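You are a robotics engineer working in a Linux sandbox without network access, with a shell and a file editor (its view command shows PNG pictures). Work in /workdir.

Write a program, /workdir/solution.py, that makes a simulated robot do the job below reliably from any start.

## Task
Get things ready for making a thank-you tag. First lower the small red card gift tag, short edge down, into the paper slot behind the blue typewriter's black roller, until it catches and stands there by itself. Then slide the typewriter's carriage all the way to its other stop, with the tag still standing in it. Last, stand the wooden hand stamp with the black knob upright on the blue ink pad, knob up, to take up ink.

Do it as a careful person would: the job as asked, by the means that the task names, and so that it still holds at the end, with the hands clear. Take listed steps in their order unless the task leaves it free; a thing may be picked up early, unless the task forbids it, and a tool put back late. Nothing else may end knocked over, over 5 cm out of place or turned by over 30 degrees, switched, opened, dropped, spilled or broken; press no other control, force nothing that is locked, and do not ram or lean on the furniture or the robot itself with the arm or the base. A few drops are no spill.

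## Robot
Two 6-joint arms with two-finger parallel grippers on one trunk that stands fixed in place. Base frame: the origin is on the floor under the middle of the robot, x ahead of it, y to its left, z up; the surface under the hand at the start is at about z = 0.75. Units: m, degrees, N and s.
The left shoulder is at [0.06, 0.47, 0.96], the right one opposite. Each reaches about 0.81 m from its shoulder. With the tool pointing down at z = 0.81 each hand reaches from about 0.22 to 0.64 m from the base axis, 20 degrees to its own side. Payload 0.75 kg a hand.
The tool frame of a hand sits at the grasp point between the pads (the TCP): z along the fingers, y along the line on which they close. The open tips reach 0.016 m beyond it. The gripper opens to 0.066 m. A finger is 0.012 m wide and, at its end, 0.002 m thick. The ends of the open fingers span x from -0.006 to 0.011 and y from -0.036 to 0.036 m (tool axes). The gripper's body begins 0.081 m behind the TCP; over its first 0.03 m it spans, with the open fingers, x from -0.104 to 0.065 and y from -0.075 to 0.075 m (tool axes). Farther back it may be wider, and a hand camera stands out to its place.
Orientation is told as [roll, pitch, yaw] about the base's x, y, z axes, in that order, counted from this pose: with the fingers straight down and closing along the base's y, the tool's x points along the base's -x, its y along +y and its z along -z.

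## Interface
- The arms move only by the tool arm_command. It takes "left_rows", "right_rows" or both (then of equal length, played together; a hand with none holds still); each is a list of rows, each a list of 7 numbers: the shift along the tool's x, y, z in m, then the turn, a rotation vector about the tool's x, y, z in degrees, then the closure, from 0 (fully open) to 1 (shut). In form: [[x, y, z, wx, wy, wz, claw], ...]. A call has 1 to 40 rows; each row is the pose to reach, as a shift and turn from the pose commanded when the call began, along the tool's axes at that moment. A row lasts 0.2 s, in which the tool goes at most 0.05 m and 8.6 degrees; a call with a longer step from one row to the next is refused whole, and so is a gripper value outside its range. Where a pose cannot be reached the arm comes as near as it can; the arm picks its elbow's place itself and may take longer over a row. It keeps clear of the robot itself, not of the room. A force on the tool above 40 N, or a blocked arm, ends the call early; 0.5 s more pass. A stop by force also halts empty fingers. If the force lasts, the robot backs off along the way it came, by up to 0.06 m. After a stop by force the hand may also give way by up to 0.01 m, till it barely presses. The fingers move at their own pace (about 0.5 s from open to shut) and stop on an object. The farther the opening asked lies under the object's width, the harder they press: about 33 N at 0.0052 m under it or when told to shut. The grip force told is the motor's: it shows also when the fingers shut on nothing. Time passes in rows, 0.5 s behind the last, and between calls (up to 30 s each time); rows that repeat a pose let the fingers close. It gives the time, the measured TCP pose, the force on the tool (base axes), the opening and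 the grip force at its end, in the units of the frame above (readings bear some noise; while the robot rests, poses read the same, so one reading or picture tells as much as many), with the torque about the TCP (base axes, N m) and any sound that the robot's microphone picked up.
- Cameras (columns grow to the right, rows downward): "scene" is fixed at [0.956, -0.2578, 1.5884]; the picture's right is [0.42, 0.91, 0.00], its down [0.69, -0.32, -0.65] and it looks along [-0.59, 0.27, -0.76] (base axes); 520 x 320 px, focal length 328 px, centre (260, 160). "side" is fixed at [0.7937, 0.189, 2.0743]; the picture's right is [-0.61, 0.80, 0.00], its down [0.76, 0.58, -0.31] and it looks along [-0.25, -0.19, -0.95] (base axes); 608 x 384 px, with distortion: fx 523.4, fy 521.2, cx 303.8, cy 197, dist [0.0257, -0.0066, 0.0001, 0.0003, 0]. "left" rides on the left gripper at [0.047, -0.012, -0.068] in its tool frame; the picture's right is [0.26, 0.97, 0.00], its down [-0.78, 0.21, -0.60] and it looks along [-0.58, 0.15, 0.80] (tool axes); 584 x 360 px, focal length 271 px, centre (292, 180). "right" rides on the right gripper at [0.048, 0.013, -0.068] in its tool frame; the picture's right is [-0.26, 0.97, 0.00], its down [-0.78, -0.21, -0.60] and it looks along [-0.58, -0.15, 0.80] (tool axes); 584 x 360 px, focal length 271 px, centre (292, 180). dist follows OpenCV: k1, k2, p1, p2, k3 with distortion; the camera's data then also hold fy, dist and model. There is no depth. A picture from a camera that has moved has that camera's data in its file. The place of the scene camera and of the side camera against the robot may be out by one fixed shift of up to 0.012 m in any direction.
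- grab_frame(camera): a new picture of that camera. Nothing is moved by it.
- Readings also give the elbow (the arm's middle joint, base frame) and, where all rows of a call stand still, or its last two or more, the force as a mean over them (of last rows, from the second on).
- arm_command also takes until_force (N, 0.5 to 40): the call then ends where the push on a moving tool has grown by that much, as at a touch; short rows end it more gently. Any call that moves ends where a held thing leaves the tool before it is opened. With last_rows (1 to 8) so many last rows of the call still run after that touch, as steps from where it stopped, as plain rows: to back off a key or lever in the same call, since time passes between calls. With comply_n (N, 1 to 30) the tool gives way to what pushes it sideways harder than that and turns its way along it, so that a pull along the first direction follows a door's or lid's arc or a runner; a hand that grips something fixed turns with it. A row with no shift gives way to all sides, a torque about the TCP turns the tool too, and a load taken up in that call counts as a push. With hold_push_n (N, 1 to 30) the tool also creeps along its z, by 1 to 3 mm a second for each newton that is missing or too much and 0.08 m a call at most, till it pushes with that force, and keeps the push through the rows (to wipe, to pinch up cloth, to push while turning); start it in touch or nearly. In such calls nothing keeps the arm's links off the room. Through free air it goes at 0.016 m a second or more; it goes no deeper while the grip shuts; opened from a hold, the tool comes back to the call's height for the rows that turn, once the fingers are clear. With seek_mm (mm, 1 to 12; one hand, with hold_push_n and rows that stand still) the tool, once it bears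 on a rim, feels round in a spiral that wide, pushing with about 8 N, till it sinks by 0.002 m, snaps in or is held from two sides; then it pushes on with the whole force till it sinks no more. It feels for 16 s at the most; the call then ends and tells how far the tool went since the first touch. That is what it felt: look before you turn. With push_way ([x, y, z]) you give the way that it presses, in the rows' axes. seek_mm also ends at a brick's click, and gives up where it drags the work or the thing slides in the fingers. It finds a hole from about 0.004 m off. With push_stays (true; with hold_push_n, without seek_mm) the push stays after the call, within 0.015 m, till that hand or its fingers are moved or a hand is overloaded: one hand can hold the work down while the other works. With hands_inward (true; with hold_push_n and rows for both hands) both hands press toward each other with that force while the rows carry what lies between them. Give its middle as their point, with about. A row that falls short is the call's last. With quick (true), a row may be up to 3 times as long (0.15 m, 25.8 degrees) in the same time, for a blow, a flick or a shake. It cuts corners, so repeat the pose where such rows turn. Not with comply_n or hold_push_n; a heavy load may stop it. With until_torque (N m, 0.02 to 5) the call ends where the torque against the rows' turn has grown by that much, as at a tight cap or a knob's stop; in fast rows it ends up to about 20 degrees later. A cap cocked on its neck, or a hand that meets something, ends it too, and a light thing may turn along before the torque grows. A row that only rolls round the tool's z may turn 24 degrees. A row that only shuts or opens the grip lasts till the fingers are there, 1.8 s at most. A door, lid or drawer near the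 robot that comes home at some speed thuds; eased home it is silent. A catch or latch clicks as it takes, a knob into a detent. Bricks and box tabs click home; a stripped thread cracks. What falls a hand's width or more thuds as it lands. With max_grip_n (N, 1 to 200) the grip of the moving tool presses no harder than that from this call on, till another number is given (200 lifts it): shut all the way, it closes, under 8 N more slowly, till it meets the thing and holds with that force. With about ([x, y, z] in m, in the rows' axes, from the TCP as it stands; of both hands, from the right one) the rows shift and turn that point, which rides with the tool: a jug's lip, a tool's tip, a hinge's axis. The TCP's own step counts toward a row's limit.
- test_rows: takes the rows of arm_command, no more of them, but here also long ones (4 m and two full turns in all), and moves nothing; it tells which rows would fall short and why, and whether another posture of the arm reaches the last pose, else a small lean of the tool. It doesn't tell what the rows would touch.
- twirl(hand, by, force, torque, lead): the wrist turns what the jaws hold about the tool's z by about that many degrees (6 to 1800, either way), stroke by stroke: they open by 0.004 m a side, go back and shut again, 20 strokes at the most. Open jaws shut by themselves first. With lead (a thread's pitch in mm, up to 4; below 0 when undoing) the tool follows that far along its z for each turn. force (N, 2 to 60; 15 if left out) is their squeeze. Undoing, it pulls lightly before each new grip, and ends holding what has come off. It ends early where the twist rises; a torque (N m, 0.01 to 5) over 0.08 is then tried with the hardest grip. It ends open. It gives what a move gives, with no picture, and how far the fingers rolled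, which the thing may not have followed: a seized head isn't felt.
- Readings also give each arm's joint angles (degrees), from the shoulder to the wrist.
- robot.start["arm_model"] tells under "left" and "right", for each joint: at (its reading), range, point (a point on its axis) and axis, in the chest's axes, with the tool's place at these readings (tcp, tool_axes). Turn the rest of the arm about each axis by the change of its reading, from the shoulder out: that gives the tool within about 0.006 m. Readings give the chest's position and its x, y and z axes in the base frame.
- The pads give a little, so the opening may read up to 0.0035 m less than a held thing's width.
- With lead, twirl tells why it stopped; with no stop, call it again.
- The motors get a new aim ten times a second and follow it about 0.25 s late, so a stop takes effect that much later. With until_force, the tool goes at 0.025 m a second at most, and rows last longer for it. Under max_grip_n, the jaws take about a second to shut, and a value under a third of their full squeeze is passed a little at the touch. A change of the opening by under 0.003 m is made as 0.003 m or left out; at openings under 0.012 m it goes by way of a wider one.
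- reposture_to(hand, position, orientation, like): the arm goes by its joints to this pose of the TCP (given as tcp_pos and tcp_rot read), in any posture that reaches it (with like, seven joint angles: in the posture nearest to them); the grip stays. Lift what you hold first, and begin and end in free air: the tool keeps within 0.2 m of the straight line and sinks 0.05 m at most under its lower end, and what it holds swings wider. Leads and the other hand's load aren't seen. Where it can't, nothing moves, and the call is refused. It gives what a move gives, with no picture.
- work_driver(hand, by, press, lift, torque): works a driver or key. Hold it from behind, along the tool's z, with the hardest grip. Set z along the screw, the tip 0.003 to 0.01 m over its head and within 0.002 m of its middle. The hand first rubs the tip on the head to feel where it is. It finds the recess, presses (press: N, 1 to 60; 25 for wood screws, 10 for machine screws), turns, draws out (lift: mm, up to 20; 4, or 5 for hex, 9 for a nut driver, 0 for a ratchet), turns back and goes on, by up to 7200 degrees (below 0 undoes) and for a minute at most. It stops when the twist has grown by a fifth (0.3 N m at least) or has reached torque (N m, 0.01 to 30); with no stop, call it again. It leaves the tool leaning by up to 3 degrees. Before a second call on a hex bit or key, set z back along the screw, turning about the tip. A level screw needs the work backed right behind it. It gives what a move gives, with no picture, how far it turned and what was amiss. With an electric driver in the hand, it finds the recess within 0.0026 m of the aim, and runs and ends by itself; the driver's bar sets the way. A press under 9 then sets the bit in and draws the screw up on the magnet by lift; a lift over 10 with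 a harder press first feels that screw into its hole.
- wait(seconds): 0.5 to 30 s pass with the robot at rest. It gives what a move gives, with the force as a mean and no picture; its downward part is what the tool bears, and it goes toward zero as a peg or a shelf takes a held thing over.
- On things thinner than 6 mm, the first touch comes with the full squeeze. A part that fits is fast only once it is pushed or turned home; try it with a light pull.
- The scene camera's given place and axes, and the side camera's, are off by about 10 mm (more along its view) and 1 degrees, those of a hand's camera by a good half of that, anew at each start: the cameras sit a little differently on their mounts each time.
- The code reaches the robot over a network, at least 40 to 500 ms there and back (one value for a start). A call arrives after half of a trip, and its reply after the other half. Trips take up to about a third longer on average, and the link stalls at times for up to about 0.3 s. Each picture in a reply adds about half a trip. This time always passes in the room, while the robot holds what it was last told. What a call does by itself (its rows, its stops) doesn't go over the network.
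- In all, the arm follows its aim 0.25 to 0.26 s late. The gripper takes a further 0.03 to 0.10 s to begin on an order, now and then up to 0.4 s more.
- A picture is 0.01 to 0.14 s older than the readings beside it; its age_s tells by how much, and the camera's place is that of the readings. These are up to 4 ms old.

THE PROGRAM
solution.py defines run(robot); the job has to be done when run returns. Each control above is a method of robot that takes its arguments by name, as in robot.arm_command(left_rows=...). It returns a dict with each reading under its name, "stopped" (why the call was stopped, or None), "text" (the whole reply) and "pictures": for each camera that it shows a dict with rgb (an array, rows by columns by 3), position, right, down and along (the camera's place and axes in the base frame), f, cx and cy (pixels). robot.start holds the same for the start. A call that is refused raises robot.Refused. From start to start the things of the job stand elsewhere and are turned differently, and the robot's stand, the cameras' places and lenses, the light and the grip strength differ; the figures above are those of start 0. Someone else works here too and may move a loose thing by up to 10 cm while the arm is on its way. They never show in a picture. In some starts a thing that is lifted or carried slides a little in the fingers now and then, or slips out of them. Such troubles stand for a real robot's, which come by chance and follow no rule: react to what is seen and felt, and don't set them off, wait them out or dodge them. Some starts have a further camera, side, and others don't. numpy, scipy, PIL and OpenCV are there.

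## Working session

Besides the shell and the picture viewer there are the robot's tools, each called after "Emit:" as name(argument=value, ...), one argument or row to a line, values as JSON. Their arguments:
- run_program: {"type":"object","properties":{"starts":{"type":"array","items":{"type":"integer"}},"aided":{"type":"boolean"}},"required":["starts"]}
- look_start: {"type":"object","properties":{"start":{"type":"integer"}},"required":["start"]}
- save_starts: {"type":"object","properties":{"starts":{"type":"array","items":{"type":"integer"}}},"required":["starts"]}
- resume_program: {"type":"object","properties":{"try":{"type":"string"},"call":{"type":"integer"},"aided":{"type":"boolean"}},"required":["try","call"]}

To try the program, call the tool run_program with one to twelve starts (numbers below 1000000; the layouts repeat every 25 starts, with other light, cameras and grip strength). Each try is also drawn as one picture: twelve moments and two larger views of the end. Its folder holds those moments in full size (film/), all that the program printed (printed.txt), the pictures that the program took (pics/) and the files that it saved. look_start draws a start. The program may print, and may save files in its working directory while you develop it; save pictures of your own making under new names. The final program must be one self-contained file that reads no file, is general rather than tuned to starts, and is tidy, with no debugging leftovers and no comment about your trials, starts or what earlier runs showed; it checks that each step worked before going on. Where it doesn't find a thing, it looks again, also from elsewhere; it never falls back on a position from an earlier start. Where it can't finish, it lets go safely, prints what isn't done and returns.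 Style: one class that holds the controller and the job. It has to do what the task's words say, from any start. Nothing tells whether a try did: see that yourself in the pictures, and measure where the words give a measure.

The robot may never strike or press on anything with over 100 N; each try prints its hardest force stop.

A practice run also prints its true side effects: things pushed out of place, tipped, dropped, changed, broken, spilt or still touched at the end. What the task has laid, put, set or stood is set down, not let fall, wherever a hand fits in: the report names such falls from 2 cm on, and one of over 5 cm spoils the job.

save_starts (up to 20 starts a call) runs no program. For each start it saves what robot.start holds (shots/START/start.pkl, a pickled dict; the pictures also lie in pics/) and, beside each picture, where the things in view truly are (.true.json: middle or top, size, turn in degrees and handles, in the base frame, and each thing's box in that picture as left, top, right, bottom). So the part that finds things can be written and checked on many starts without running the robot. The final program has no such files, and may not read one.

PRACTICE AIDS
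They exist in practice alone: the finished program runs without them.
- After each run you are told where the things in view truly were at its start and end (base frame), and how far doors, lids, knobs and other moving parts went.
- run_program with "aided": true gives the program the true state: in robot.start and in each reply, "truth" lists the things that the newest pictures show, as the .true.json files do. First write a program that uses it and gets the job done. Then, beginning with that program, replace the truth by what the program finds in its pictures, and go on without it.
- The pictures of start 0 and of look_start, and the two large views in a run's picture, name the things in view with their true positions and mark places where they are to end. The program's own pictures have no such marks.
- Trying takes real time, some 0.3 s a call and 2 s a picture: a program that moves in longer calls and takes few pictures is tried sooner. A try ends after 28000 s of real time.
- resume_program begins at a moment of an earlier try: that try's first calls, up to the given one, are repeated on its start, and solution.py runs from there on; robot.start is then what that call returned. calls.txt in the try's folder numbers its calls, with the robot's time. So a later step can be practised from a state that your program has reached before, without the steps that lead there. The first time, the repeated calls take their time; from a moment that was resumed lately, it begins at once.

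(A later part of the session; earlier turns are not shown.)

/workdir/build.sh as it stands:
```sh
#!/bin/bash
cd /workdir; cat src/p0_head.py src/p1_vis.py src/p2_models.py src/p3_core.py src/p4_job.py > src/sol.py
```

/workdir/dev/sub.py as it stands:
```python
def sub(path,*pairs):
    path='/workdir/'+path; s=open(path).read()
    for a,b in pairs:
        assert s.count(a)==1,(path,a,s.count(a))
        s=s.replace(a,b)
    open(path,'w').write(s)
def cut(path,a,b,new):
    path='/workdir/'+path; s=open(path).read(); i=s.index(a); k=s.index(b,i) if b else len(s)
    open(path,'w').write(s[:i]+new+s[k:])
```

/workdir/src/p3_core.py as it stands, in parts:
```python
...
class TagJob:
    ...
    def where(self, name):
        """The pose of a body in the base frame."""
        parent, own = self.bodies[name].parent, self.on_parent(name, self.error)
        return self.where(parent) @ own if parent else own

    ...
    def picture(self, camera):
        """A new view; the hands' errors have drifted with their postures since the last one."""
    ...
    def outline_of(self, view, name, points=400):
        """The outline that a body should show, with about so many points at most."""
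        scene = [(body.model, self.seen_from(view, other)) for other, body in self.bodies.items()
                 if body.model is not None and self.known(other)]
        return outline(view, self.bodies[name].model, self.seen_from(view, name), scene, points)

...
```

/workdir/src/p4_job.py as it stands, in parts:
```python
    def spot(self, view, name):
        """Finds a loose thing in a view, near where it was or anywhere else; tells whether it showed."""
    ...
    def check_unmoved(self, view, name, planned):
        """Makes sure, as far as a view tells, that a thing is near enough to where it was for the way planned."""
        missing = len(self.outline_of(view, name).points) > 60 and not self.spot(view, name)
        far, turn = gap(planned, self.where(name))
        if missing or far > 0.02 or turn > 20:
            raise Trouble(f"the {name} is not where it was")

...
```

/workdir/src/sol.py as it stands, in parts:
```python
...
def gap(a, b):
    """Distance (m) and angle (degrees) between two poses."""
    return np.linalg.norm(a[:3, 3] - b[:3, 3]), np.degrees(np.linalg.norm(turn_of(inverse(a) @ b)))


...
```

View /tmp/m.png

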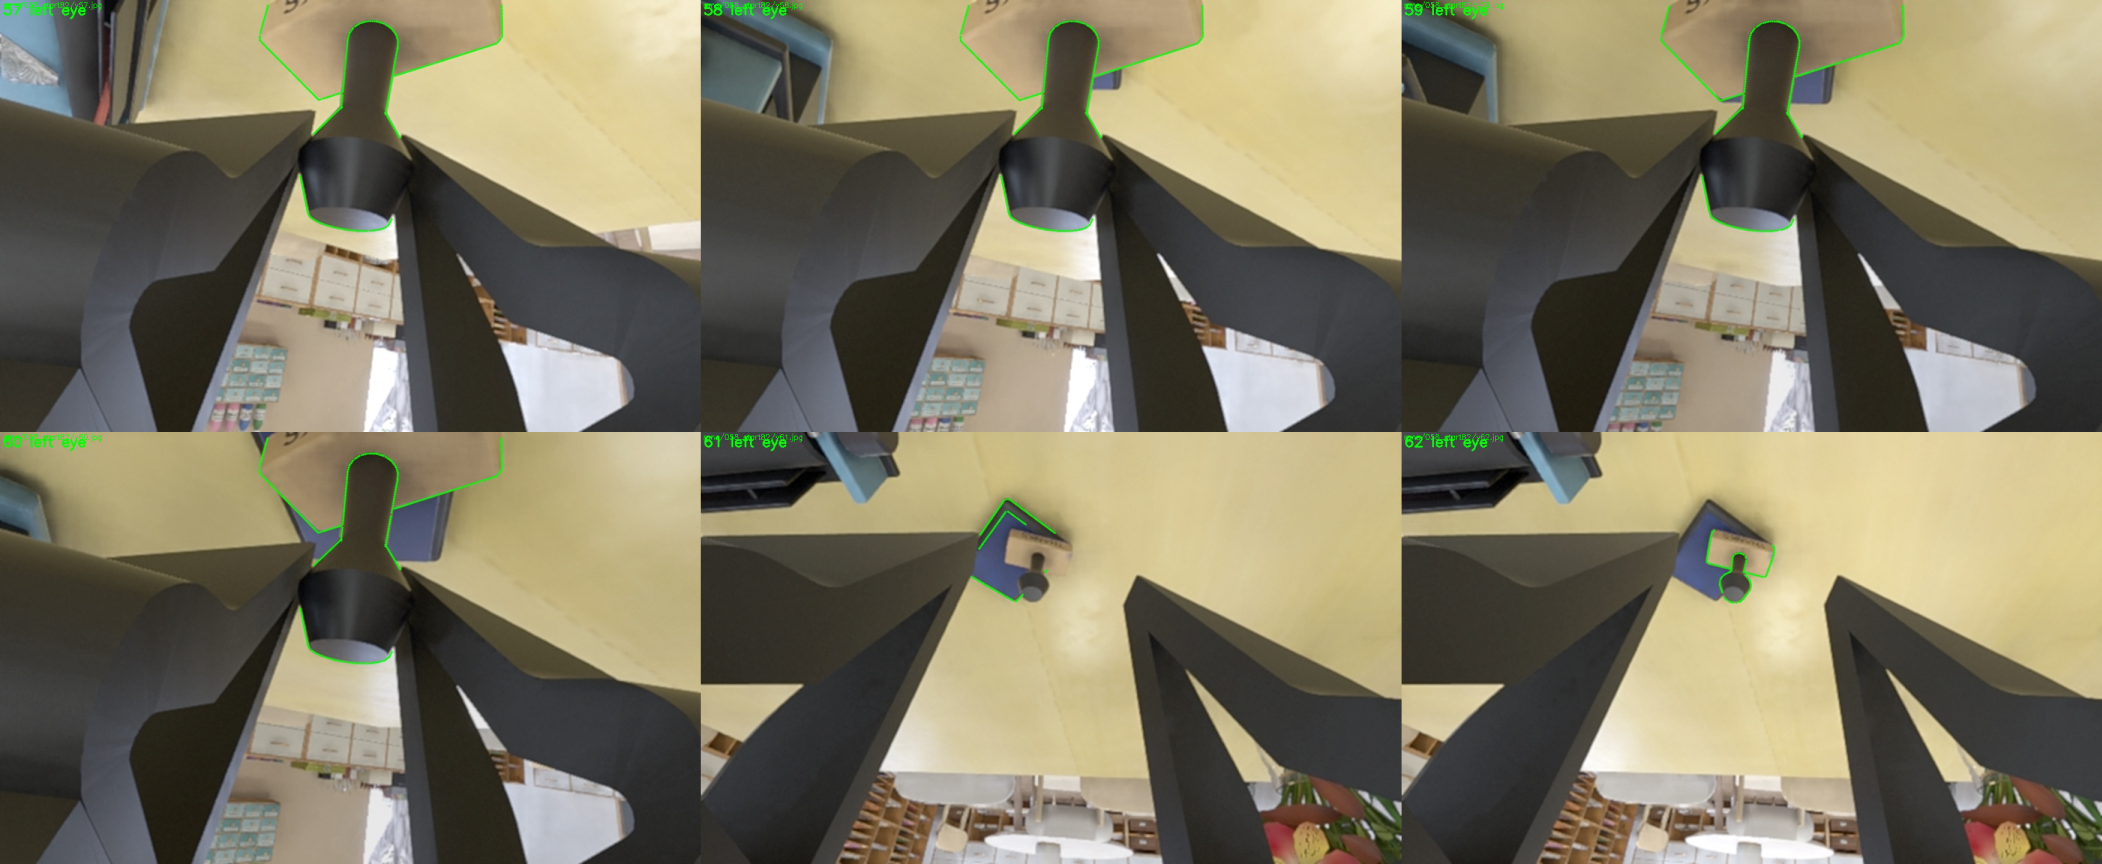

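```bash
cd /workdir && python - <<'EOF'
import sys; sys.path.insert(0,'dev')
from sub import sub
sub('src/p4_job.py',
('''        """Makes sure, as far as a view tells, that a thing is near enough to where it was for the way planned."""
        missing = len(self.outline_of(view, name).points) > 60 and not self.spot(view, name)
        far, turn = gap(planned, self.where(name))
''','''        """Makes sure that a thing is near enough to where it was; the fixed cameras help where the view hides it."""
        hidden = len(self.outline_of(view, name).points) <= 60
        missing = not hidden and not self.spot(view, name)
        for camera in self.fixed_cameras if hidden else ():
            self.spot(self.picture(camera), name)
        far, turn = gap(planned, self.where(name))
'''))
EOF
./build.sh; cat solution.py
```

```text
import sys; sys.path.insert(0,'/workdir/dev')
from x_moved import run
```

Emit:
run_program(
  starts=[82,100007],
)

```text
start 82: the program ran to its end; ended at 300 s after 187 calls; force stops 1, the hardest at 40 N; side effects: none; picture: runs/059_start82/film.png
truly, at the start (base frame, m): gift tag middle [0.58, -0.33, 0.819], turned -90.0 degrees; typewriter paper slot top [0.536, -0.05, 0.833], turned -90.0 degrees; typewriter carriage middle [0.519, -0.048, 0.846], slid to 0.0 (shut 0.0, open 0.09); thanks stamp middle [0.452, 0.22, 0.784], turned -128.0 degrees; blue ink pad middle [0.665, 0.221, 0.757], turned -44.0 degrees; digit 7 key middle [0.378, -0.072, 0.819], slid to -0.0 (shut 0.0, open 0.009); digit 8 key middle [0.378, -0.095, 0.819], slid to -0.0 (shut 0.0, open 0.009); digit 6 key middle [0.378, -0.05, 0.819], slid to -0.0 (shut 0.0, open 0.009); digit 9 key middle [0.378, -0.117, 0.819], slid to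 -0.0 (shut 0.0, open 0.009); digit 5 key middle [0.378, -0.027, 0.819], slid to -0.0 (shut 0.0, open 0.009); letter u key middle [0.357, -0.084, 0.81], slid to -0.0 (shut 0.0, open 0.009); letter y key middle [0.357, -0.061, 0.81], slid to -0.0 (shut 0.0, open 0.009); digit 0 key middle [0.378, -0.14, 0.819], slid to -0.0 (shut 0.0, open 0.009); letter i key middle [0.357, -0.106, 0.81], slid to -0.0 (shut 0.0, open 0.009); letter t key middle [0.357, -0.039, 0.81], slid to -0.0 (shut 0.0, open 0.009); digit 4 key middle [0.378, -0.005, 0.819], slid to -0.0 (shut 0.0, open 0.009)
truly, at the end (base frame, m): gift tag middle [0.534, 0.035, 0.883], turned -90.0 degrees; typewriter paper slot top [0.536, 0.04, 0.833], turned -90.0 degrees; typewriter carriage middle [0.519, 0.042, 0.846], slid to 0.09 (shut 0.0, open 0.09); thanks stamp middle [0.664, 0.219, 0.799], turned -104.0 degrees; blue ink pad middle [0.665, 0.221, 0.757], turned -44.0 degrees; gum arabic pot middle [0.58, -0.33, 0.784], turned -90.0 degrees; letter p key middle [0.357, -0.151, 0.81], slid to -0.0 (shut 0.0, open 0.009); digit 0 key middle [0.378, -0.14, 0.819], slid to -0.0 (shut 0.0, open 0.009); letter l key middle [0.336, -0.14, 0.801], slid to -0.0 (shut 0.0, open 0.009); letter o key middle [0.357, -0.129, 0.81], slid to -0.0 (shut 0.0, open 0.009); digit 9 key middle [0.378, -0.117, 0.819], slid to -0.0 (shut 0.0, open 0.009); letter k key middle [0.336, -0.117, 0.801], slid to -0.0 (shut 0.0, open 0.009); letter i key middle [0.357, -0.106, 0.81], slid to -0.0 (shut 0.0, open 0.009); digit 8 key middle [0.378, -0.095, 0.819], slid to -0.0 (shut 0.0, open 0.009); letter m key middle [0.315, -0.106, 0.792], slid to -0.0 (shut 0.0, open 0.009); letter j key middle [0.336, -0.095, 0.801],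 slid to -0.0 (shut 0.0, open 0.009)
truly, parts that move: typewriter carriage slides from 0 (shut) to 90 (open) mm: 0 at the start, 0 to 90 on the way, 90 at the end; digit 7 key slides from 0 (shut) to 9 (open) mm: -0 at the start, -0 to -0 on the way, -0 at the end; digit 8 key slides from 0 (shut) to 9 (open) mm: -0 at the start, -0 to -0 on the way, -0 at the end; digit 6 key slides from 0 (shut) to 9 (open) mm: -0 at the start, -0 to -0 on the way, -0 at the end; digit 9 key slides from 0 (shut) to 9 (open) mm: -0 at the start, -0 to -0 on the way, -0 at the end; digit 5 key slides from 0 (shut) to 9 (open) mm: -0 at the start, -0 to -0 on the way, -0 at the end; letter u key slides from 0 (shut) to 9 (open) mm: -0 at the start, -0 to -0 on the way, -0 at the end; letter y key slides from 0 (shut) to 9 (open) mm: -0 at the start, -0 to -0 on the way, -0 at the end
corrupt tag 0.035 249; [insert_tag pic 10] Setback: the tag is not where it was.
corrupt typewriter 0.027 284; [insert_tag pic 19] Setback: the typewriter does not show where it was.
corrupt stamp 0.075 71; [ink_stamp pic 48] Setback: the stamp is not where it was.
corrupt pad 0.042 121; [ink_stamp pic 58] Setback: the pad is not where it was.
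The job is done.

start 100007: the program ran to its end; ended at 325 s after 190 calls; force stops 1, the hardest at 40 N; side effects: none; picture: runs/059_start100007/film.png
truly, at the start (base frame, m): gift tag middle [0.58, -0.33, 0.819], turned -90.0 degrees; typewriter paper slot top [0.536, -0.05, 0.833], turned -90.0 degrees; typewriter carriage middle [0.519, -0.048, 0.846], slid to 0.0 (shut 0.0, open 0.09); thanks stamp middle [0.452, 0.22, 0.784], turned -128.0 degrees; blue ink pad middle [0.665, 0.221, 0.757], turned -44.0 degrees; digit 7 key middle [0.378, -0.072, 0.819], slid to -0.0 (shut 0.0, open 0.009); digit 8 key middle [0.378, -0.095, 0.819], slid to -0.0 (shut 0.0, open 0.009); digit 6 key middle [0.378, -0.05, 0.819], slid to -0.0 (shut 0.0, open 0.009); digit 9 key middle [0.378, -0.117, 0.819], slid to -0.0 (shut 0.0, open 0.009); digit 5 key middle [0.378, -0.027, 0.819], slid to -0.0 (shut 0.0, open 0.009); letter u key middle [0.357, -0.084, 0.81], slid to -0.0 (shut 0.0, open 0.009); letter y key middle [0.357, -0.061, 0.81], slid to -0.0 (shut 0.0, open 0.009); digit 0 key middle [0.378, -0.14, 0.819], slid to -0.0 (shut 0.0, open 0.009); letter i key middle [0.357, -0.106, 0.81], slid to -0.0 (shut 0.0, open 0.009); letter t key middle [0.357, -0.039, 0.81], slid to -0.0 (shut 0.0, open 0.009); digit 4 key middle [0.378, -0.005, 0.819], slid to -0.0 (shut 0.0, open 0.009)
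truly, at the end (base frame, m): gift tag middle [0.539, 0.039, 0.883], turned -90.0 degrees; typewriter paper slot top [0.536, 0.04, 0.833], turned -90.0 degrees; typewriter carriage middle [0.519, 0.042, 0.846], slid to 0.09 (shut 0.0, open 0.09); thanks stamp middle [0.666, 0.221, 0.799], turned -74.0 degrees; blue ink pad middle [0.666, 0.221, 0.757], turned -44.0 degrees; gum arabic pot middle [0.58, -0.33, 0.784], turned -90.0 degrees; letter p key middle [0.357, -0.151, 0.81], slid to -0.0 (shut 0.0, open 0.009); digit 0 key middle [0.378, -0.14, 0.819], slid to -0.0 (shut 0.0, open 0.009); letter l key middle [0.336, -0.14, 0.801], slid to -0.0 (shut 0.0, open 0.009); letter o key middle [0.357, -0.129, 0.81], slid to -0.0 (shut 0.0, open 0.009); digit 9 key middle [0.378, -0.117, 0.819], slid to -0.0 (shut 0.0, open 0.009); letter k key middle [0.336, -0.117, 0.801], slid to -0.0 (shut 0.0, open 0.009); letter i key middle [0.357, -0.106, 0.81], slid to -0.0 (shut 0.0, open 0.009); digit 8 key middle [0.378, -0.095, 0.819], slid to -0.0 (shut 0.0, open 0.009); letter m key middle [0.315, -0.106, 0.792], slid to -0.0 (shut 0.0, open 0.009); letter j key middle [0.336, -0.095, 0.801], slid to -0.0 (shut 0.0, open 0.009)
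truly, parts that move: typewriter carriage slides from 0 (shut) to 90 (open) mm: 0 at the start, 0 to 90 on the way, 90 at the end; digit 7 key slides from 0 (shut) to 9 (open) mm: -0 at the start, -0 to -0 on the way, -0 at the end; digit 8 key slides from 0 (shut) to 9 (open) mm: -0 at the start, -0 to -0 on the way, -0 at the end; digit 6 key slides from 0 (shut) to 9 (open) mm: -0 at the start, -0 to -0 on the way, -0 at the end; digit 9 key slides from 0 (shut) to 9 (open) mm: -0 at the start, -0 to -0 on the way, -0 at the end; digit 5 key slides from 0 (shut) to 9 (open) mm: -0 at the start, -0 to -0 on the way, -0 at the end; letter u key slides from 0 (shut) to 9 (open) mm: -0 at the start, -0 to -0 on the way, -0 at the end; letter y key slides from 0 (shut) to 9 (open) mm: -0 at the start, -0 to -0 on the way, -0 at the end
corrupt tag 0.05 295; [insert_tag pic 10] Setback: the tag is not where it was.
corrupt typewriter 0.05 222; [insert_tag pic 19] Setback: the typewriter does not show where it was.
corrupt stamp 0.054 132; [ink_stamp pic 48] Setback: the stamp is not where it was.
corrupt pad 0.036 73; [ink_stamp pic 58] Setback: the pad is not where it was.
The job is done.
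```

```bash
cd /workdir && cat solution.py && ./build.sh; wc -l src/sol.py; ls runs | tail -5
```

```text
import sys; sys.path.insert(0,'/workdir/dev')
from x_moved import run
1343 src/sol.py
058_start82
058_start83
058_start84
059_start100007
059_start82
```

```bash
cd /workdir && sed -n 1,520p src/sol.py
```

```text
"""Stands a gift tag in a typewriter, slides the carriage across and stands a stamp on its ink pad.

The things are found by fitting their shapes to the cameras' pictures. The same fits tell how far the hands
truly lie from their readings, so each grasp and each setting down is aimed by what a hand's camera just saw.
"""
from contextlib import suppress
from copy import copy
from functools import lru_cache
from types import SimpleNamespace

import cv2
import numpy as np
from scipy.ndimage import distance_transform_edt, map_coordinates
from scipy.spatial import ConvexHull
from scipy.spatial.transform import Rotation

TABLE, DARK, BLUE, WHITE, RED, NAVY, WOOD, OTHER = range(8)
EDGE_NOISE = 0.8  # pixels

HANDS = ("left", "right")
CARRIER = {"tag": "right", "stamp": "left"}
TRIES = 6
TOOL_DOWN = np.diag([-1.0, 1.0, -1.0])
FULL_OPENING = 0.066
JOINTS = [0, 1, 3, 4, 5, 6]  # the readings that belong to real joints
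JOINT_DOUBT = (1.5, 1, 1.2, 3, 2.5, 3)  # degrees by which they may be off
FINGER_MIDDLE = (0.003, 0, 0)
JOINT_PLAY = ((-0.2, 0.1, -0.25, -0.3, -0.3, -0.15), (0.2, 2.1, 1.0, 0.1, 0.3, 0.2))  # degrees: rising, falling
PLAY_RANGE = np.array([0.2, 1.0, 0.8, 0.6, 0.5, 0.3])
JOINT_GIVE = np.array([0.38, 0.07, 0.08, 0.3, 0.45, 1.6])  # degrees for each N m
JOINT_ROOM = np.array([(10, 10, 38, 12, 6, 12), (-10, -10, -12, -12, -6, -12)])  # degrees kept from the limits

TABLE_TOP = 0.75
PLATFORM_EDGE = (0.165, 0.84)  # x and z of the upper front edge of the slab that carries the arms
POT_HEIGHT = 0.0687
SLOT_FLOOR, SLOT_LIP, SLOT_MOUTH = 0.083, 0.123, -0.001
SAFE_HEIGHT = 1.0  # the tool clears everything on the table here
TRAVEL = 0.09
CARRIAGE_PUSH = 17  # N
ROLLER_END = (-0.022, -0.156, 0.104)
TAG_HALF = 0.05
KNOB_HEIGHT = 0.055
KNOB_OPENING = 0.044
PAD_HEIGHT = 0.015
PAD_SPOTS = [(x, y) for x in (0, 0.013, -0.013) for y in (0, 0.013, -0.013)]
TURNS = np.radians(np.arange(0, 360, 15))
KNOB_TILTS = (0, 20, -20, 35, -35, -43, -50)  # degrees; below 0 the hand's camera is on the upper side
SLIDES = {"tag": np.array([6, 0.6, 6, 1.2, 1.2, 10]),  # mm and degrees by which a thing may slide in the fingers
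          "stamp": np.array([6, 1.5, 6, 6, 12, 12])}
LOOKOUTS = {"left": [(0.35, 0.25), (0.55, 0.25), (0.35, 0.42), (0.55, 0.42), (0.25, 0.15), (0.62, 0.12)],
            "right": [(0.52, -0.33), (0.42, -0.12), (0.4, -0.4), (0.6, -0.2), (0.55, -0.48)]}

# The share of a body's outline that has to show in a picture.
NEEDED = {"typewriter": 0.75, "carriage": 0.65, "tag": 0.65, "stamp": 0.52, "pad": 0.6, "left": 0.7, "right": 0.7}

# For each thing: its patches as (colour, height, radius), where they lie along its x, after how many degrees it
# looks the same again, and the heights at which it may rest.
CLUES = {"typewriter": ([(BLUE, 0.07, 0.1)], -0.11, 360, [0]),
         "tag": ([(RED, 0.0, 0.03)], 0.0, 360, [POT_HEIGHT, 0]),
         "stamp": ([(WOOD, 0.015, 0.025), (DARK, 0.055, 0.014)], 0.0, 180, [0, PAD_HEIGHT]),
         "pad": ([(NAVY, 0.015, 0.04)], 0.0, 180, [0])}


# ---------------------------------------------------------------- geometry

def unit(v):
    v = np.asarray(v, float)
    return v / np.linalg.norm(v, axis=-1, keepdims=True)


def pose(position=(0, 0, 0), turn=(0, 0, 0)):
    """A 4 x 4 pose from a position and a rotation vector (radians) or matrix."""
    turn = np.asarray(turn, float)
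    result = np.eye(4)
    result[:3, :3] = turn if turn.ndim == 2 else cv2.Rodrigues(turn)[0]
    result[:3, 3] = position
    return result


def inverse(frame):
    return pose(-frame[:3, :3].T @ frame[:3, 3], frame[:3, :3].T)


def apply(frame, points):
    return np.asarray(points, float) @ frame[:3, :3].T + frame[:3, 3]


def box(x, y, z, bevel=0.0):
    """The corners of a box over three ranges, with its edges bevelled."""
    low, high = np.sort([x, y, z], axis=1).T
    signs = np.array([[a, b, c] for a in (-1, 1) for b in (-1, 1) for c in (-1, 1)])
    inner = (low + high) / 2 + signs * ((high - low) / 2 - bevel)
    return np.vstack([inner + signs * bevel * axis for axis in np.eye(3)]) if bevel else inner


def turned(axis, centre, profile, sides=16):
    """Points of a round body about a frame axis, from (place along it, radius) pairs."""
    angles = np.arange(sides) * 2 * np.pi / sides
    return np.vstack([np.insert(np.c_[np.cos(angles), np.sin(angles)] * radius + centre, axis, along, axis=1)
                      for along, radius in profile])


def shape(parts):
    """A model made of convex parts, each given as (points, colour)."""
    edges, normals, planes, starts, edge_part, faces = [], [], [], [], [], []
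    for number, (corners, _) in enumerate(parts):
        hull = ConvexHull(corners)
        for face, (triangle, beside) in enumerate(zip(hull.simplices, hull.neighbors)):
            for k, other in enumerate(beside):
                pair = hull.equations[[face, other], :3]
                if other > face and pair[0] @ pair[1] < 0.9999:
                    a, b = corners[np.delete(triangle, k)]
                    cuts = np.linspace(a, b, int(np.linalg.norm(b - a) / 0.015) + 2)
                    for piece in zip(cuts, cuts[1:]):
                        edges.append(piece)
                        normals.append(pair)
                        edge_part.append(number)
        starts.append(sum(map(len, planes)))
        planes.append(np.unique(hull.equations.round(6), axis=0))
        faces.extend(corners[hull.simplices])
    return SimpleNamespace(edges=np.array(edges), normals=np.array(normals), edge_part=np.array(edge_part),
                           planes=np.vstack(planes), starts=np.array(starts), faces=faces,
                           colours=np.array([colour for _, colour in parts]))


def cast(model, origin, rays):
    """How far along each ray the model is hit, and the colour there."""
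    slope = (rays @ model.planes[:, :3].T).astype(np.float32)
    slope[slope == 0] = 1e-12
    reach = -(model.planes[:, :3] @ origin + model.planes[:, 3]).astype(np.float32) / slope
    enter = np.maximum.reduceat(np.where(slope < 0, reach, -np.inf), model.starts, axis=1)
    leave = np.minimum.reduceat(np.where(slope > 0, reach, np.inf), model.starts, axis=1)
    depth = np.where((0 < enter) & (enter < leave), enter, np.inf)
    return depth.min(axis=1), model.colours[depth.argmin(axis=1)]


def skin(model, spacing):
    """Points all over a model's surface."""
    points = []
    for face in model.faces:
        count = int(np.linalg.norm(face - np.roll(face, 1, axis=0), axis=1).max() / spacing) + 1
        i, j = np.triu_indices(count + 1)
        points.append(np.c_[i, j - i, count - j] @ face / count)
    points = np.vstack(points)
    return points[np.unique((points / spacing).round(), axis=0, return_index=True)[1]]


def distance_to(points, cell=0.003):
    """A function that tells how near some other points come to these, up to about 0.04 m."""
    low = points.min(axis=0) - 14 * cell
    cells = np.rint((points - low) / cell).astype(int)
    free = np.ones(cells.max(axis=0) + 15, bool)
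    free[tuple(cells.T)] = False
    field = distance_transform_edt(free, cell)
    return lambda others: map_coordinates(field, (others - low).T / cell, order=0, mode="nearest").min()


# ---------------------------------------------------------------- pictures

def ramp(value, low, high):
    return np.clip((value - low) / (high - low), 0, 1)


def colour_maps(rgb):
    """For each colour of the models, how well each pixel fits it (0 to 1)."""
    r, g, b = cv2.GaussianBlur(rgb.astype(np.float32), (0, 0), 0.7).transpose(2, 0, 1)
    glare, clipped = ramp(np.minimum(r, g), 235, 250) * ramp(g - b, 2, 10), r > 250
    table = (g > 1.15 * b) & (r > 0.95 * g) & (r < 1.35 * g) & (g > 90) & ~clipped
    if table.mean() > 0.02:  # the table's known tint tells the camera's colour cast
        r = r * np.clip(1.094 * np.median(g[table] / r[table]), 0.9, 1.1)
        b = b * np.clip(0.705 * np.median(g[table] / b[table]), 0.87, 1.15) ** 0.5
    top = np.maximum(np.maximum(r, g), b)
    scale = top + 25
    light = np.clip(np.percentile(top, 85), 130, 255)
    maps = np.zeros((8,) + top.shape, np.float32)
    maps[RED] = ramp((r - g - 0.9 * np.abs(g - b)) / scale, 0.10, 0.22) * ramp(top, 50, 90)
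    maps[NAVY] = ramp((b - g - 1.2 * np.abs(g - r)) / scale, 0.04, 0.16)
    maps[BLUE] = ramp((np.minimum(g, b + 10) - r) / scale, 0.03, 0.13) * (1 - maps[NAVY])
    warm = ramp((r - b) / scale, 0.08, 0.2) * ramp(top / light, 0.25, 0.4) * (1 - maps[RED])
    redness = np.log((r + 5) / (g + 5)) - 0.4 * np.log((g + 5) / (b + 5))
    plain = (warm > 0.8) & ~clipped
    maps[WOOD] = warm * ramp(redness - (np.median(redness[plain]) if plain.any() else 0), 0.015, 0.14)
    maps[WHITE] = (ramp(np.minimum(np.minimum(r, g), b) / light, 0.55, 0.77) * (1 - maps[BLUE])
                   * (1 - ramp((r - b) / scale, 0.12, 0.22)))
    maps[DARK] = (1 - ramp(top / light, 0.3, 0.85)) * (1 - maps[[BLUE, NAVY, RED]].max(axis=0))
    maps[TABLE] = np.maximum(warm - maps[WOOD], glare) * (1 - maps[DARK] / 3)
    return maps


def make_view(picture):
    """A picture without lens distortion, with its colour maps and its camera's stated pose."""
    rgb, f, centre = np.asarray(picture["rgb"]), picture["f"], (picture["cx"] - 0.5, picture["cy"] - 0.5)
    if picture.get("dist") is not None:
        lens = np.array([[f, 0, centre[0]], [0, picture.get("fy", f), centre[1]], [0, 0, 1]])
        plain = np.array([[f, 0, centre[0]], [0, f, centre[1]], [0, 0, 1]])
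        rgb = cv2.undistort(rgb, lens, np.asarray(picture["dist"], float), None, plain)
    axes = Rotation.from_matrix(np.column_stack([picture[k] for k in ("right", "down", "along")])).as_matrix()
    return SimpleNamespace(rgb=rgb.astype(np.float32), maps=colour_maps(rgb), f=f, centre=np.array(centre),
                           size=np.array(rgb.shape[1::-1]), stated=pose(picture["position"], axes))


def project(view, points):
    """Pixels of points given in the camera's frame."""
    return points[..., :2] / np.maximum(points[..., 2:], 1e-3) * view.f + view.centre


def rays_at(view, pixels):
    return np.c_[(pixels - view.centre) / view.f, np.ones(len(pixels))]


def in_picture(view, pixels, margin=2):
    return ((pixels > margin) & (pixels < view.size - 1 - margin)).all(axis=-1)


def see(view, scene, pixels):
    """Depth and colour at these pixels of a scene: a list of (model, pose in the camera's frame)."""
    rays = rays_at(view, pixels)
    depth, colour = np.full(len(rays), np.inf), np.full(len(rays), TABLE)
    for model, frame in scene:
        hit, tint = cast(model, inverse(frame)[:3, 3], rays @ frame[:3, :3])
        colour = np.where(hit < depth, tint, colour)
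        depth = np.minimum(hit, depth)
    return depth, colour


def outline(view, model, frame, scene, count):
    """Up to so many points on those borders of a model that show as a change of colour."""
    eye = inverse(frame)[:3, 3]
    ends = model.edges
    facing = np.einsum("efk,ek->ef", model.normals, eye - ends[:, 0]) > 0
    seen = apply(frame, ends)
    pixels = project(view, seen)
    chosen = np.flatnonzero((facing[:, 0] != facing[:, 1]) & (seen[..., 2] > 0.01).all(axis=1)
                            & in_picture(view, pixels).any(axis=1))
    length = np.linalg.norm(pixels[chosen, 0] - pixels[chosen, 1], axis=1)
    total = np.cumsum(length)
    spacing = max(1.5, length.sum() / (2 * count))
    marks = np.arange(spacing / 2, length.sum(), spacing)
    index = np.searchsorted(total, marks)
    edge, share = chosen[index], ((total[index] - marks) / length[index])[:, None]
    points = ends[edge, 0] * share + ends[edge, 1] * (1 - share)
    seen = apply(frame, points)
    pixels = project(view, seen)
    along = project(view, apply(frame, points + 1e-4 * unit(ends[edge, 1] - ends[edge, 0]))) - pixels
    out = unit(along[:, ::-1] * [1, -1] + 1e-12)
    outward = project(view, apply(frame, points + 1e-4 * model.normals[edge].sum(axis=1))) - pixels
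    out *= np.where((out * outward).sum(axis=1) < 0, -1, 1)[:, None]
    keep = np.flatnonzero(in_picture(view, pixels, 4) & (seen[:, 2] > 0.02))
    inside = model.colours[model.edge_part[edge]]
    probes = pixels[keep] + np.array([-0.3, -2, 0.8, 2.5])[:, None, None] * out[keep]
    depth, colour = (a.reshape(4, -1) for a in see(view, scene, probes.reshape(-1, 2)))
    good = ((colour[:2] == inside[keep]).all(axis=0) & (colour[2] == colour[3]) & (colour[2] != inside[keep])
            & (colour != OTHER).all(axis=0) & (depth[2] > seen[keep, 2] - 0.004))
    keep = keep[good]
    keys = inside[keep] == WHITE  # they count for less, since they would fit as well one key farther along
    weight = np.where(keys, min(1, (0.6 * (~keys).sum() + 5) / (keys.sum() + 1)), 1)
    return SimpleNamespace(points=points[keep], pixels=pixels[keep], out=out[keep], inside=inside[keep],
                           outside=colour[2][good], slack=np.maximum(1.5, 0.0007 * view.f / seen[keep, 2]),
                           weight=weight / max(weight.sum(), 1))


def contrast(view, line, pixels):
    """How much more the pixels (any number for each outline point) look like its inside than its outside."""
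    x, y = np.moveaxis(np.clip(np.rint(pixels), 0, view.size - 1).astype(int), -1, 0)
    return view.maps[line.inside, y, x] - view.maps[line.outside, y, x]


def find_edges(view, line, reach):
    """For each outline point: how far outward the picture's border lies (pixels), and how clear it is."""
    steps = np.arange(-reach - 3, reach + 4)
    pixels = line.pixels + steps[:, None, None] * line.out
    profile = contrast(view, line, pixels)
    count = 2 * reach + 1
    drop = sum(profile[3 - k:3 - k + count] - profile[3 + k:3 + k + count] for k in (1, 2, 3)) / 6
    drop *= in_picture(view, pixels[3:-3])
    best = (drop - 0.15 * np.abs(steps[3:-3, None]) / reach).argmax(axis=0)
    clear = drop[best, np.arange(len(best))]
    near = np.arange(-2.5, 2.6, 0.5)
    pixels = line.pixels + (best - reach + near[:, None])[..., None] * line.out
    tint = np.stack([map_coordinates(view.rgb[..., c], [pixels[..., 1], pixels[..., 0]], order=1, mode="nearest")
                     for c in range(3)], axis=-1)
    slope = np.maximum((np.diff(tint, axis=0) * (tint[-1] - tint[0])).sum(axis=-1), 0) ** 2 + 1e-6
    return best - reach + (slope * (near[:-1, None] + 0.25)).sum(axis=0) / slope.sum(axis=0), clear


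def best_shift(view, line, pixels, radius):
    """The shift of an outline's pixels at which it fits the picture best, and how well it fits there."""
    step = max(1.0, radius / 14)
    steps = np.arange(-radius, radius + step / 2, step)
    shifts = np.stack(np.meshgrid(steps, steps), axis=-1).reshape(-1, 1, 2)
    probe = (1 + 0.8 * step) * line.out
    moved = pixels + shifts
    fits = (contrast(view, line, moved - probe) - contrast(view, line, moved + probe)) * in_picture(view, moved)
    scores = fits @ line.weight / 2 - 0.03 * np.linalg.norm(shifts[:, 0], axis=1) / radius
    return shifts[scores.argmax(), 0], scores.max()


def patches(view, eye, clues, count=3):
    """Places over the table where patches of colour show; a clue is (colour, height, radius)."""
    x, y = np.meshgrid(np.arange(0.1, 0.86, 0.004), np.arange(-0.64, 0.64, 0.004))
    strength = np.ones(x.shape)
    for colour, height, radius in clues:
        points = apply(inverse(eye), np.stack([x, y, np.full(x.shape, TABLE_TOP + height)], axis=-1))
        plan = cv2.remap(view.maps[colour], project(view, points).astype(np.float32), None, cv2.INTER_LINEAR)
        near, wide = (cv2.GaussianBlur(plan, (0, 0), size * radius / 0.004) for size in (0.6, 1.5))
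        strength *= np.maximum(near - wide, 0) ** (1 / len(clues))
    peaks = (strength == cv2.dilate(strength, np.ones((15, 15)))) & (strength > 0.04)
    return np.c_[x[peaks], y[peaks]][np.argsort(-strength[peaks])[:count]]


# ---------------------------------------------------------------- the things' shapes (mm)

def model_of(parts):
    return shape([(np.asarray(points, float) / 1000, colour) for points, colour in parts])


def typewriter_model():
    """Origin on the table under the slot's middle; the keys lie toward -x."""
    parts = [(box((-256.3, 13.3), (-147.8, 147.8), (0, 18), 2), BLUE),
             (np.vstack([box((-153.9, -41.6), (-144.6, 144.6), (5, 69.8), 3),
                         box((-122.9, -41.6), (-144.6, 144.6), (5, 86.8), 3)]), BLUE),
             (box((-43.6, 12), (-129.3, 129.3), (5, 70.3)), DARK),
             ([[-52, 14, 93], [-52, -14, 93], [-100, 45, 93], [-100, -45, 93], [-112, 0, 93], [-80, 0, 90]], OTHER),
             (box((-253, -234), (-72, 72), (18, 38)), OTHER)]
    for side in (1, -1):
        cheek = (side * 133.5, side * 148)
        parts.append((np.vstack([box((-254.6, -153.9), cheek, (5, 30.8), 2),
                                 box((-158.9, -153.9), cheek, (5, 64.8), 2)]), BLUE))
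    for row, keys in enumerate((10, 10, 9, 7)):
        for key in range(keys):
            centre, top = (-158 - 21 * row, 112.3 - 11.2 * row - 22.5 * key), 71 - 9 * row
            parts.append((turned(2, centre, [(top - 0.5, 7.6), (top, 7.6)], 12), WHITE))
    return model_of(parts)


def carriage_model():
    """In the typewriter's frame: rail, roller, paper slot, return lever, end plates and roller knobs."""
    parts = [(box((-37.5, 11.7), (-144.6, 144.6), (76.6, 82.2)), DARK),
             (turned(1, (-22, 99.9), [(-124.8, 13), (-122.3, 15.2), (122.3, 15.2), (124.8, 13)], 24), DARK),
             ([[x, y, z] for y in (-100, 100) for x, z in ((-8.9, 107.3), (5.6, 123.6), (5, 83), (-5, 83))], DARK),
             ([[x, y, z] for y in (126, 134) for x, z in ((-108, 120), (-108, 128), (-15, 120), (-15, 112))], OTHER),
             (box((-140, -107), (127, 133), (112, 134)), OTHER)]
    knob = ((141, 10.8), (143, 12.8), (160, 12.8), (162, 10.8))
    for side in (1, -1):
        parts.append((box((-36.6, 10.9), (side * 131.6, side * 139.5), (82.2, 114.8), 1), BLUE))
        parts.append((turned(1, (-22, 99.9), [(side * y, radius) for y, radius in knob]), DARK))
    return model_of(parts)


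def tag_model():
    """Origin in the middle; the end with the cut corners lies toward +x."""
    return model_of([([[x, side * y, z] for side in (1, -1) for z in (-0.6, 0.6)
                       for x, y in ((-50, 25), (35, 25), (50, 12))], RED)])


def stamp_model():
    return model_of([(box((-28, 28), (-13, 13), (0, 3.5)), OTHER),
                     (box((-30, 30), (-14.8, 14.8), (3.5, 18), 1.5), WOOD),
                     (turned(2, (0, 0), [(18, 6.8), (40.5, 5.5)], 20), DARK),
                     (turned(2, (0, 0), [(40.5, 5.5), (55, 13.9), (68, 9.1)], 20), DARK)])


def pad_model():
    return model_of([(box((-50, 50), (-37.5, 37.5), (0, 13.5), 3), DARK),
                     (box((-44.8, 44.8), (-32.2, 32.2), (13, 15)), NAVY)])


@lru_cache
def gripper_model(width, colour=OTHER):
    """In the tool's frame: both fingers with their roots, and the body."""
    finger = np.array([[side * x, y, z] for side in (1, -1)
                       for x, y, z in ((5.3, 0.5, 16), (5.3, 1.7, 16), (21.4, 4.6, -40), (18, 23, -40))])
    root = np.vstack([turned(1, (15, -52.4), [(4.4, 11.1), (24.3, 11.1)], 12), box((-30, 20), (6, 24.3), (-80, -45)),
                      [[-21.4, 5.6, -40], [-18, 23, -40]]])
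    parts = [((points + [0, 500 * width, 0]) * [1, side, 1], tint)
             for side in (1, -1) for points, tint in ((finger, colour), (root, OTHER))]
    return model_of(parts + [(box((-104, 65), (-75, 75), (-111, -81)), OTHER),
                             (box((20, 75), (-38, 38), (-100, -78)), OTHER),
                             (box((-45, 60), (-45, 45), (-220, -111)), OTHER)])


@lru_cache
def hand_skin():
    """Points on the open gripper and round its camera, in the tool's frame."""
    camera = model_of([(box((32, 62), (-27, 27), (-83, -55), 6), OTHER)])
    return np.vstack([skin(model, 0.008) for model in (gripper_model(KNOB_OPENING), camera)])


@lru_cache
def stamp_skin():
    return skin(stamp_model(), 0.008)


@lru_cache
def room_by_typewriter(travel):
    """Like distance_to, in the typewriter's frame, with the carriage so far along and the tag standing in it."""
    tag = apply(pose((0, 0, SLOT_FLOOR + TAG_HALF), (0, np.pi / 2, 0)), skin(tag_model(), 0.003))
    carried = np.vstack([skin(carriage_model(), 0.003), tag]) + (0, travel, 0)
    return distance_to(np.vstack([skin(typewriter_model(), 0.003), carried]))


@lru_cache
def overhang_costs():
    """For each turn of the stamp on the pad and each spot: the cost of coming near the rim of the felt."""
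    sides = np.abs([np.cos(TURNS), np.sin(TURNS)]).T @ [[0.028, 0.013], [0.013, 0.028]]
    margin = ((0.045, 0.032) - sides[:, None] - np.abs(PAD_SPOTS)).min(axis=2)
    return np.where(margin > 0, 1500 * np.maximum(0.01 - margin, 0), np.inf) + 600 * np.linalg.norm(PAD_SPOTS, axis=1)


# ---------------------------------------------------------------- arms

def turn_of(frame):
    return Rotation.from_matrix(frame[:3, :3]).as_rotvec()


def upright(x, y, height, yaw):
    return pose([x, y, TABLE_TOP + height], [0, 0, yaw])


def heading(azimuth, tilt):
    """The direction that leans from straight down by tilt toward azimuth (degrees)."""
    azimuth, tilt = np.radians([azimuth, tilt])
    return np.array([np.cos(azimuth) * np.sin(tilt), np.sin(azimuth) * np.sin(tilt), -np.cos(tilt)])


def aiming(position, along, closing):
    """A tool pose from the direction of its fingers and the line on which they close."""
    z = unit(along)
    x = unit(np.cross(closing, z))
    return pose(position, np.column_stack([x, np.cross(z, x), z]))


def between(a, b, share):
    return pose(share * (b[:3, 3] - a[:3, 3])) @ a @ pose(turn=share * turn_of(inverse(a) @ b))


def gap(a, b):
    """Distance (m) and angle (degrees) between two poses."""
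    return np.linalg.norm(a[:3, 3] - b[:3, 3]), np.degrees(np.linalg.norm(turn_of(inverse(a) @ b)))


def swing_cost(angles, others):
    return 0.04 * np.abs(angles - others).sum(axis=-1)


def frame_from(position, axes):
    return pose(position, Rotation.from_matrix(np.transpose(axes)).as_matrix())


def make_arm(model, chest):
    return SimpleNamespace(at=np.array(model["at"])[JOINTS], limits=np.array(model["range"])[JOINTS].T,
                           points=apply(chest, model["point"])[JOINTS],
                           axes=unit(np.array(model["axis"])[JOINTS]) @ chest[:3, :3].T,
                           tool=chest @ frame_from(model["tcp"], model["tool_axes"]),
                           play=np.array(JOINT_PLAY), claw=0.0, way_in=None)


def forward(arm, angles):
    """The tool's pose at these joint angles, and a point on each joint's axis with its direction."""
    frame, points, axes = np.eye(4), [], []
    for point, axis, angle in zip(arm.points, arm.axes, np.radians(angles - arm.at)):
        points.append(apply(frame, point))
        axes.append(frame[:3, :3] @ axis)
        turn = cv2.Rodrigues(axis * angle)[0]
        frame = frame @ pose(point - turn @ point, turn)
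    return frame @ arm.tool, np.array(points), np.array(axes)


def solve(arm, goal, angles):
    """Joint angles near the given ones that come closest to a tool pose, and whether they reach it."""
    for _ in range(40):
        tool, points, axes = forward(arm, angles)
        miss = np.r_[goal[:3, 3] - tool[:3, 3], 0.2 * turn_of(goal @ inverse(tool))]
        if np.linalg.norm(miss) < 2e-5:
            break
        slopes = np.vstack([np.cross(axes, tool[:3, 3] - points).T, 0.2 * axes.T])
        step = np.degrees(np.linalg.solve(slopes.T @ slopes + 1e-5 * np.eye(6), slopes.T @ miss))
        angles = np.clip(angles + step * min(1, 25 / np.abs(step).max()), *arm.limits)
    return angles, np.linalg.norm(miss) < 1e-3


class Trouble(Exception):
    """A step of the job cannot be finished."""


class TagJob:
    """Moves the arms, keeps track of where everything is, and does the job."""

    def __init__(self, robot):
        self.robot = robot
        start = robot.start
        chest = frame_from(start["chest position"], start["chest axes"])
        self.arms = {hand: make_arm(start["arm_model"][hand], chest) for hand in HANDS}
        self.fixed_cameras = [camera for camera in start["pictures"] if camera not in HANDS]
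        models = {"typewriter": typewriter_model(), "carriage": carriage_model(), "tag": tag_model(),
                  "stamp": stamp_model(), "pad": pad_model()}
        names = [*HANDS, *(hand + " arm" for hand in HANDS), *(name + " eye" for name in start["pictures"]), *models]
        self.bodies = {name: SimpleNamespace(model=models.get(name), parent=None, anchor=None, home=None,
                                             slot=slice(6 * k, 6 * k + 6)) for k, name in enumerate(names)}
        self.error = np.zeros(6 * len(names))
        self.spread = np.zeros((len(self.error),) * 2)
        self.dice, self.leniency, self.lanes_tried = np.random.default_rng(0), 0.0, []
        self.note(start)
        for hand, arm in self.arms.items():
            arm.aim, arm.seen_at = arm.angles, arm.angles
            self.doubt_arm(hand)
        for camera, picture in start["pictures"].items():
            stated = make_view(picture).stated
            if camera in HANDS:
                self.place(camera + " eye", inverse(self.arms[camera].read) @ stated, (5, 4, 6, 0.6, 0.6, 0.6), camera)
            else:
                self.place(camera + " eye", stated, (12, 12, 12, 1, 1, 1))

    # ------------------------------------------------------------ moving

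    def note(self, reply):
        """Takes in the readings of a reply."""
        self.reply = reply
        for hand, arm in self.arms.items():
            turn = Rotation.from_euler("xyz", reply[hand + "_tcp_rot"], degrees=True).as_matrix() @ TOOL_DOWN
```

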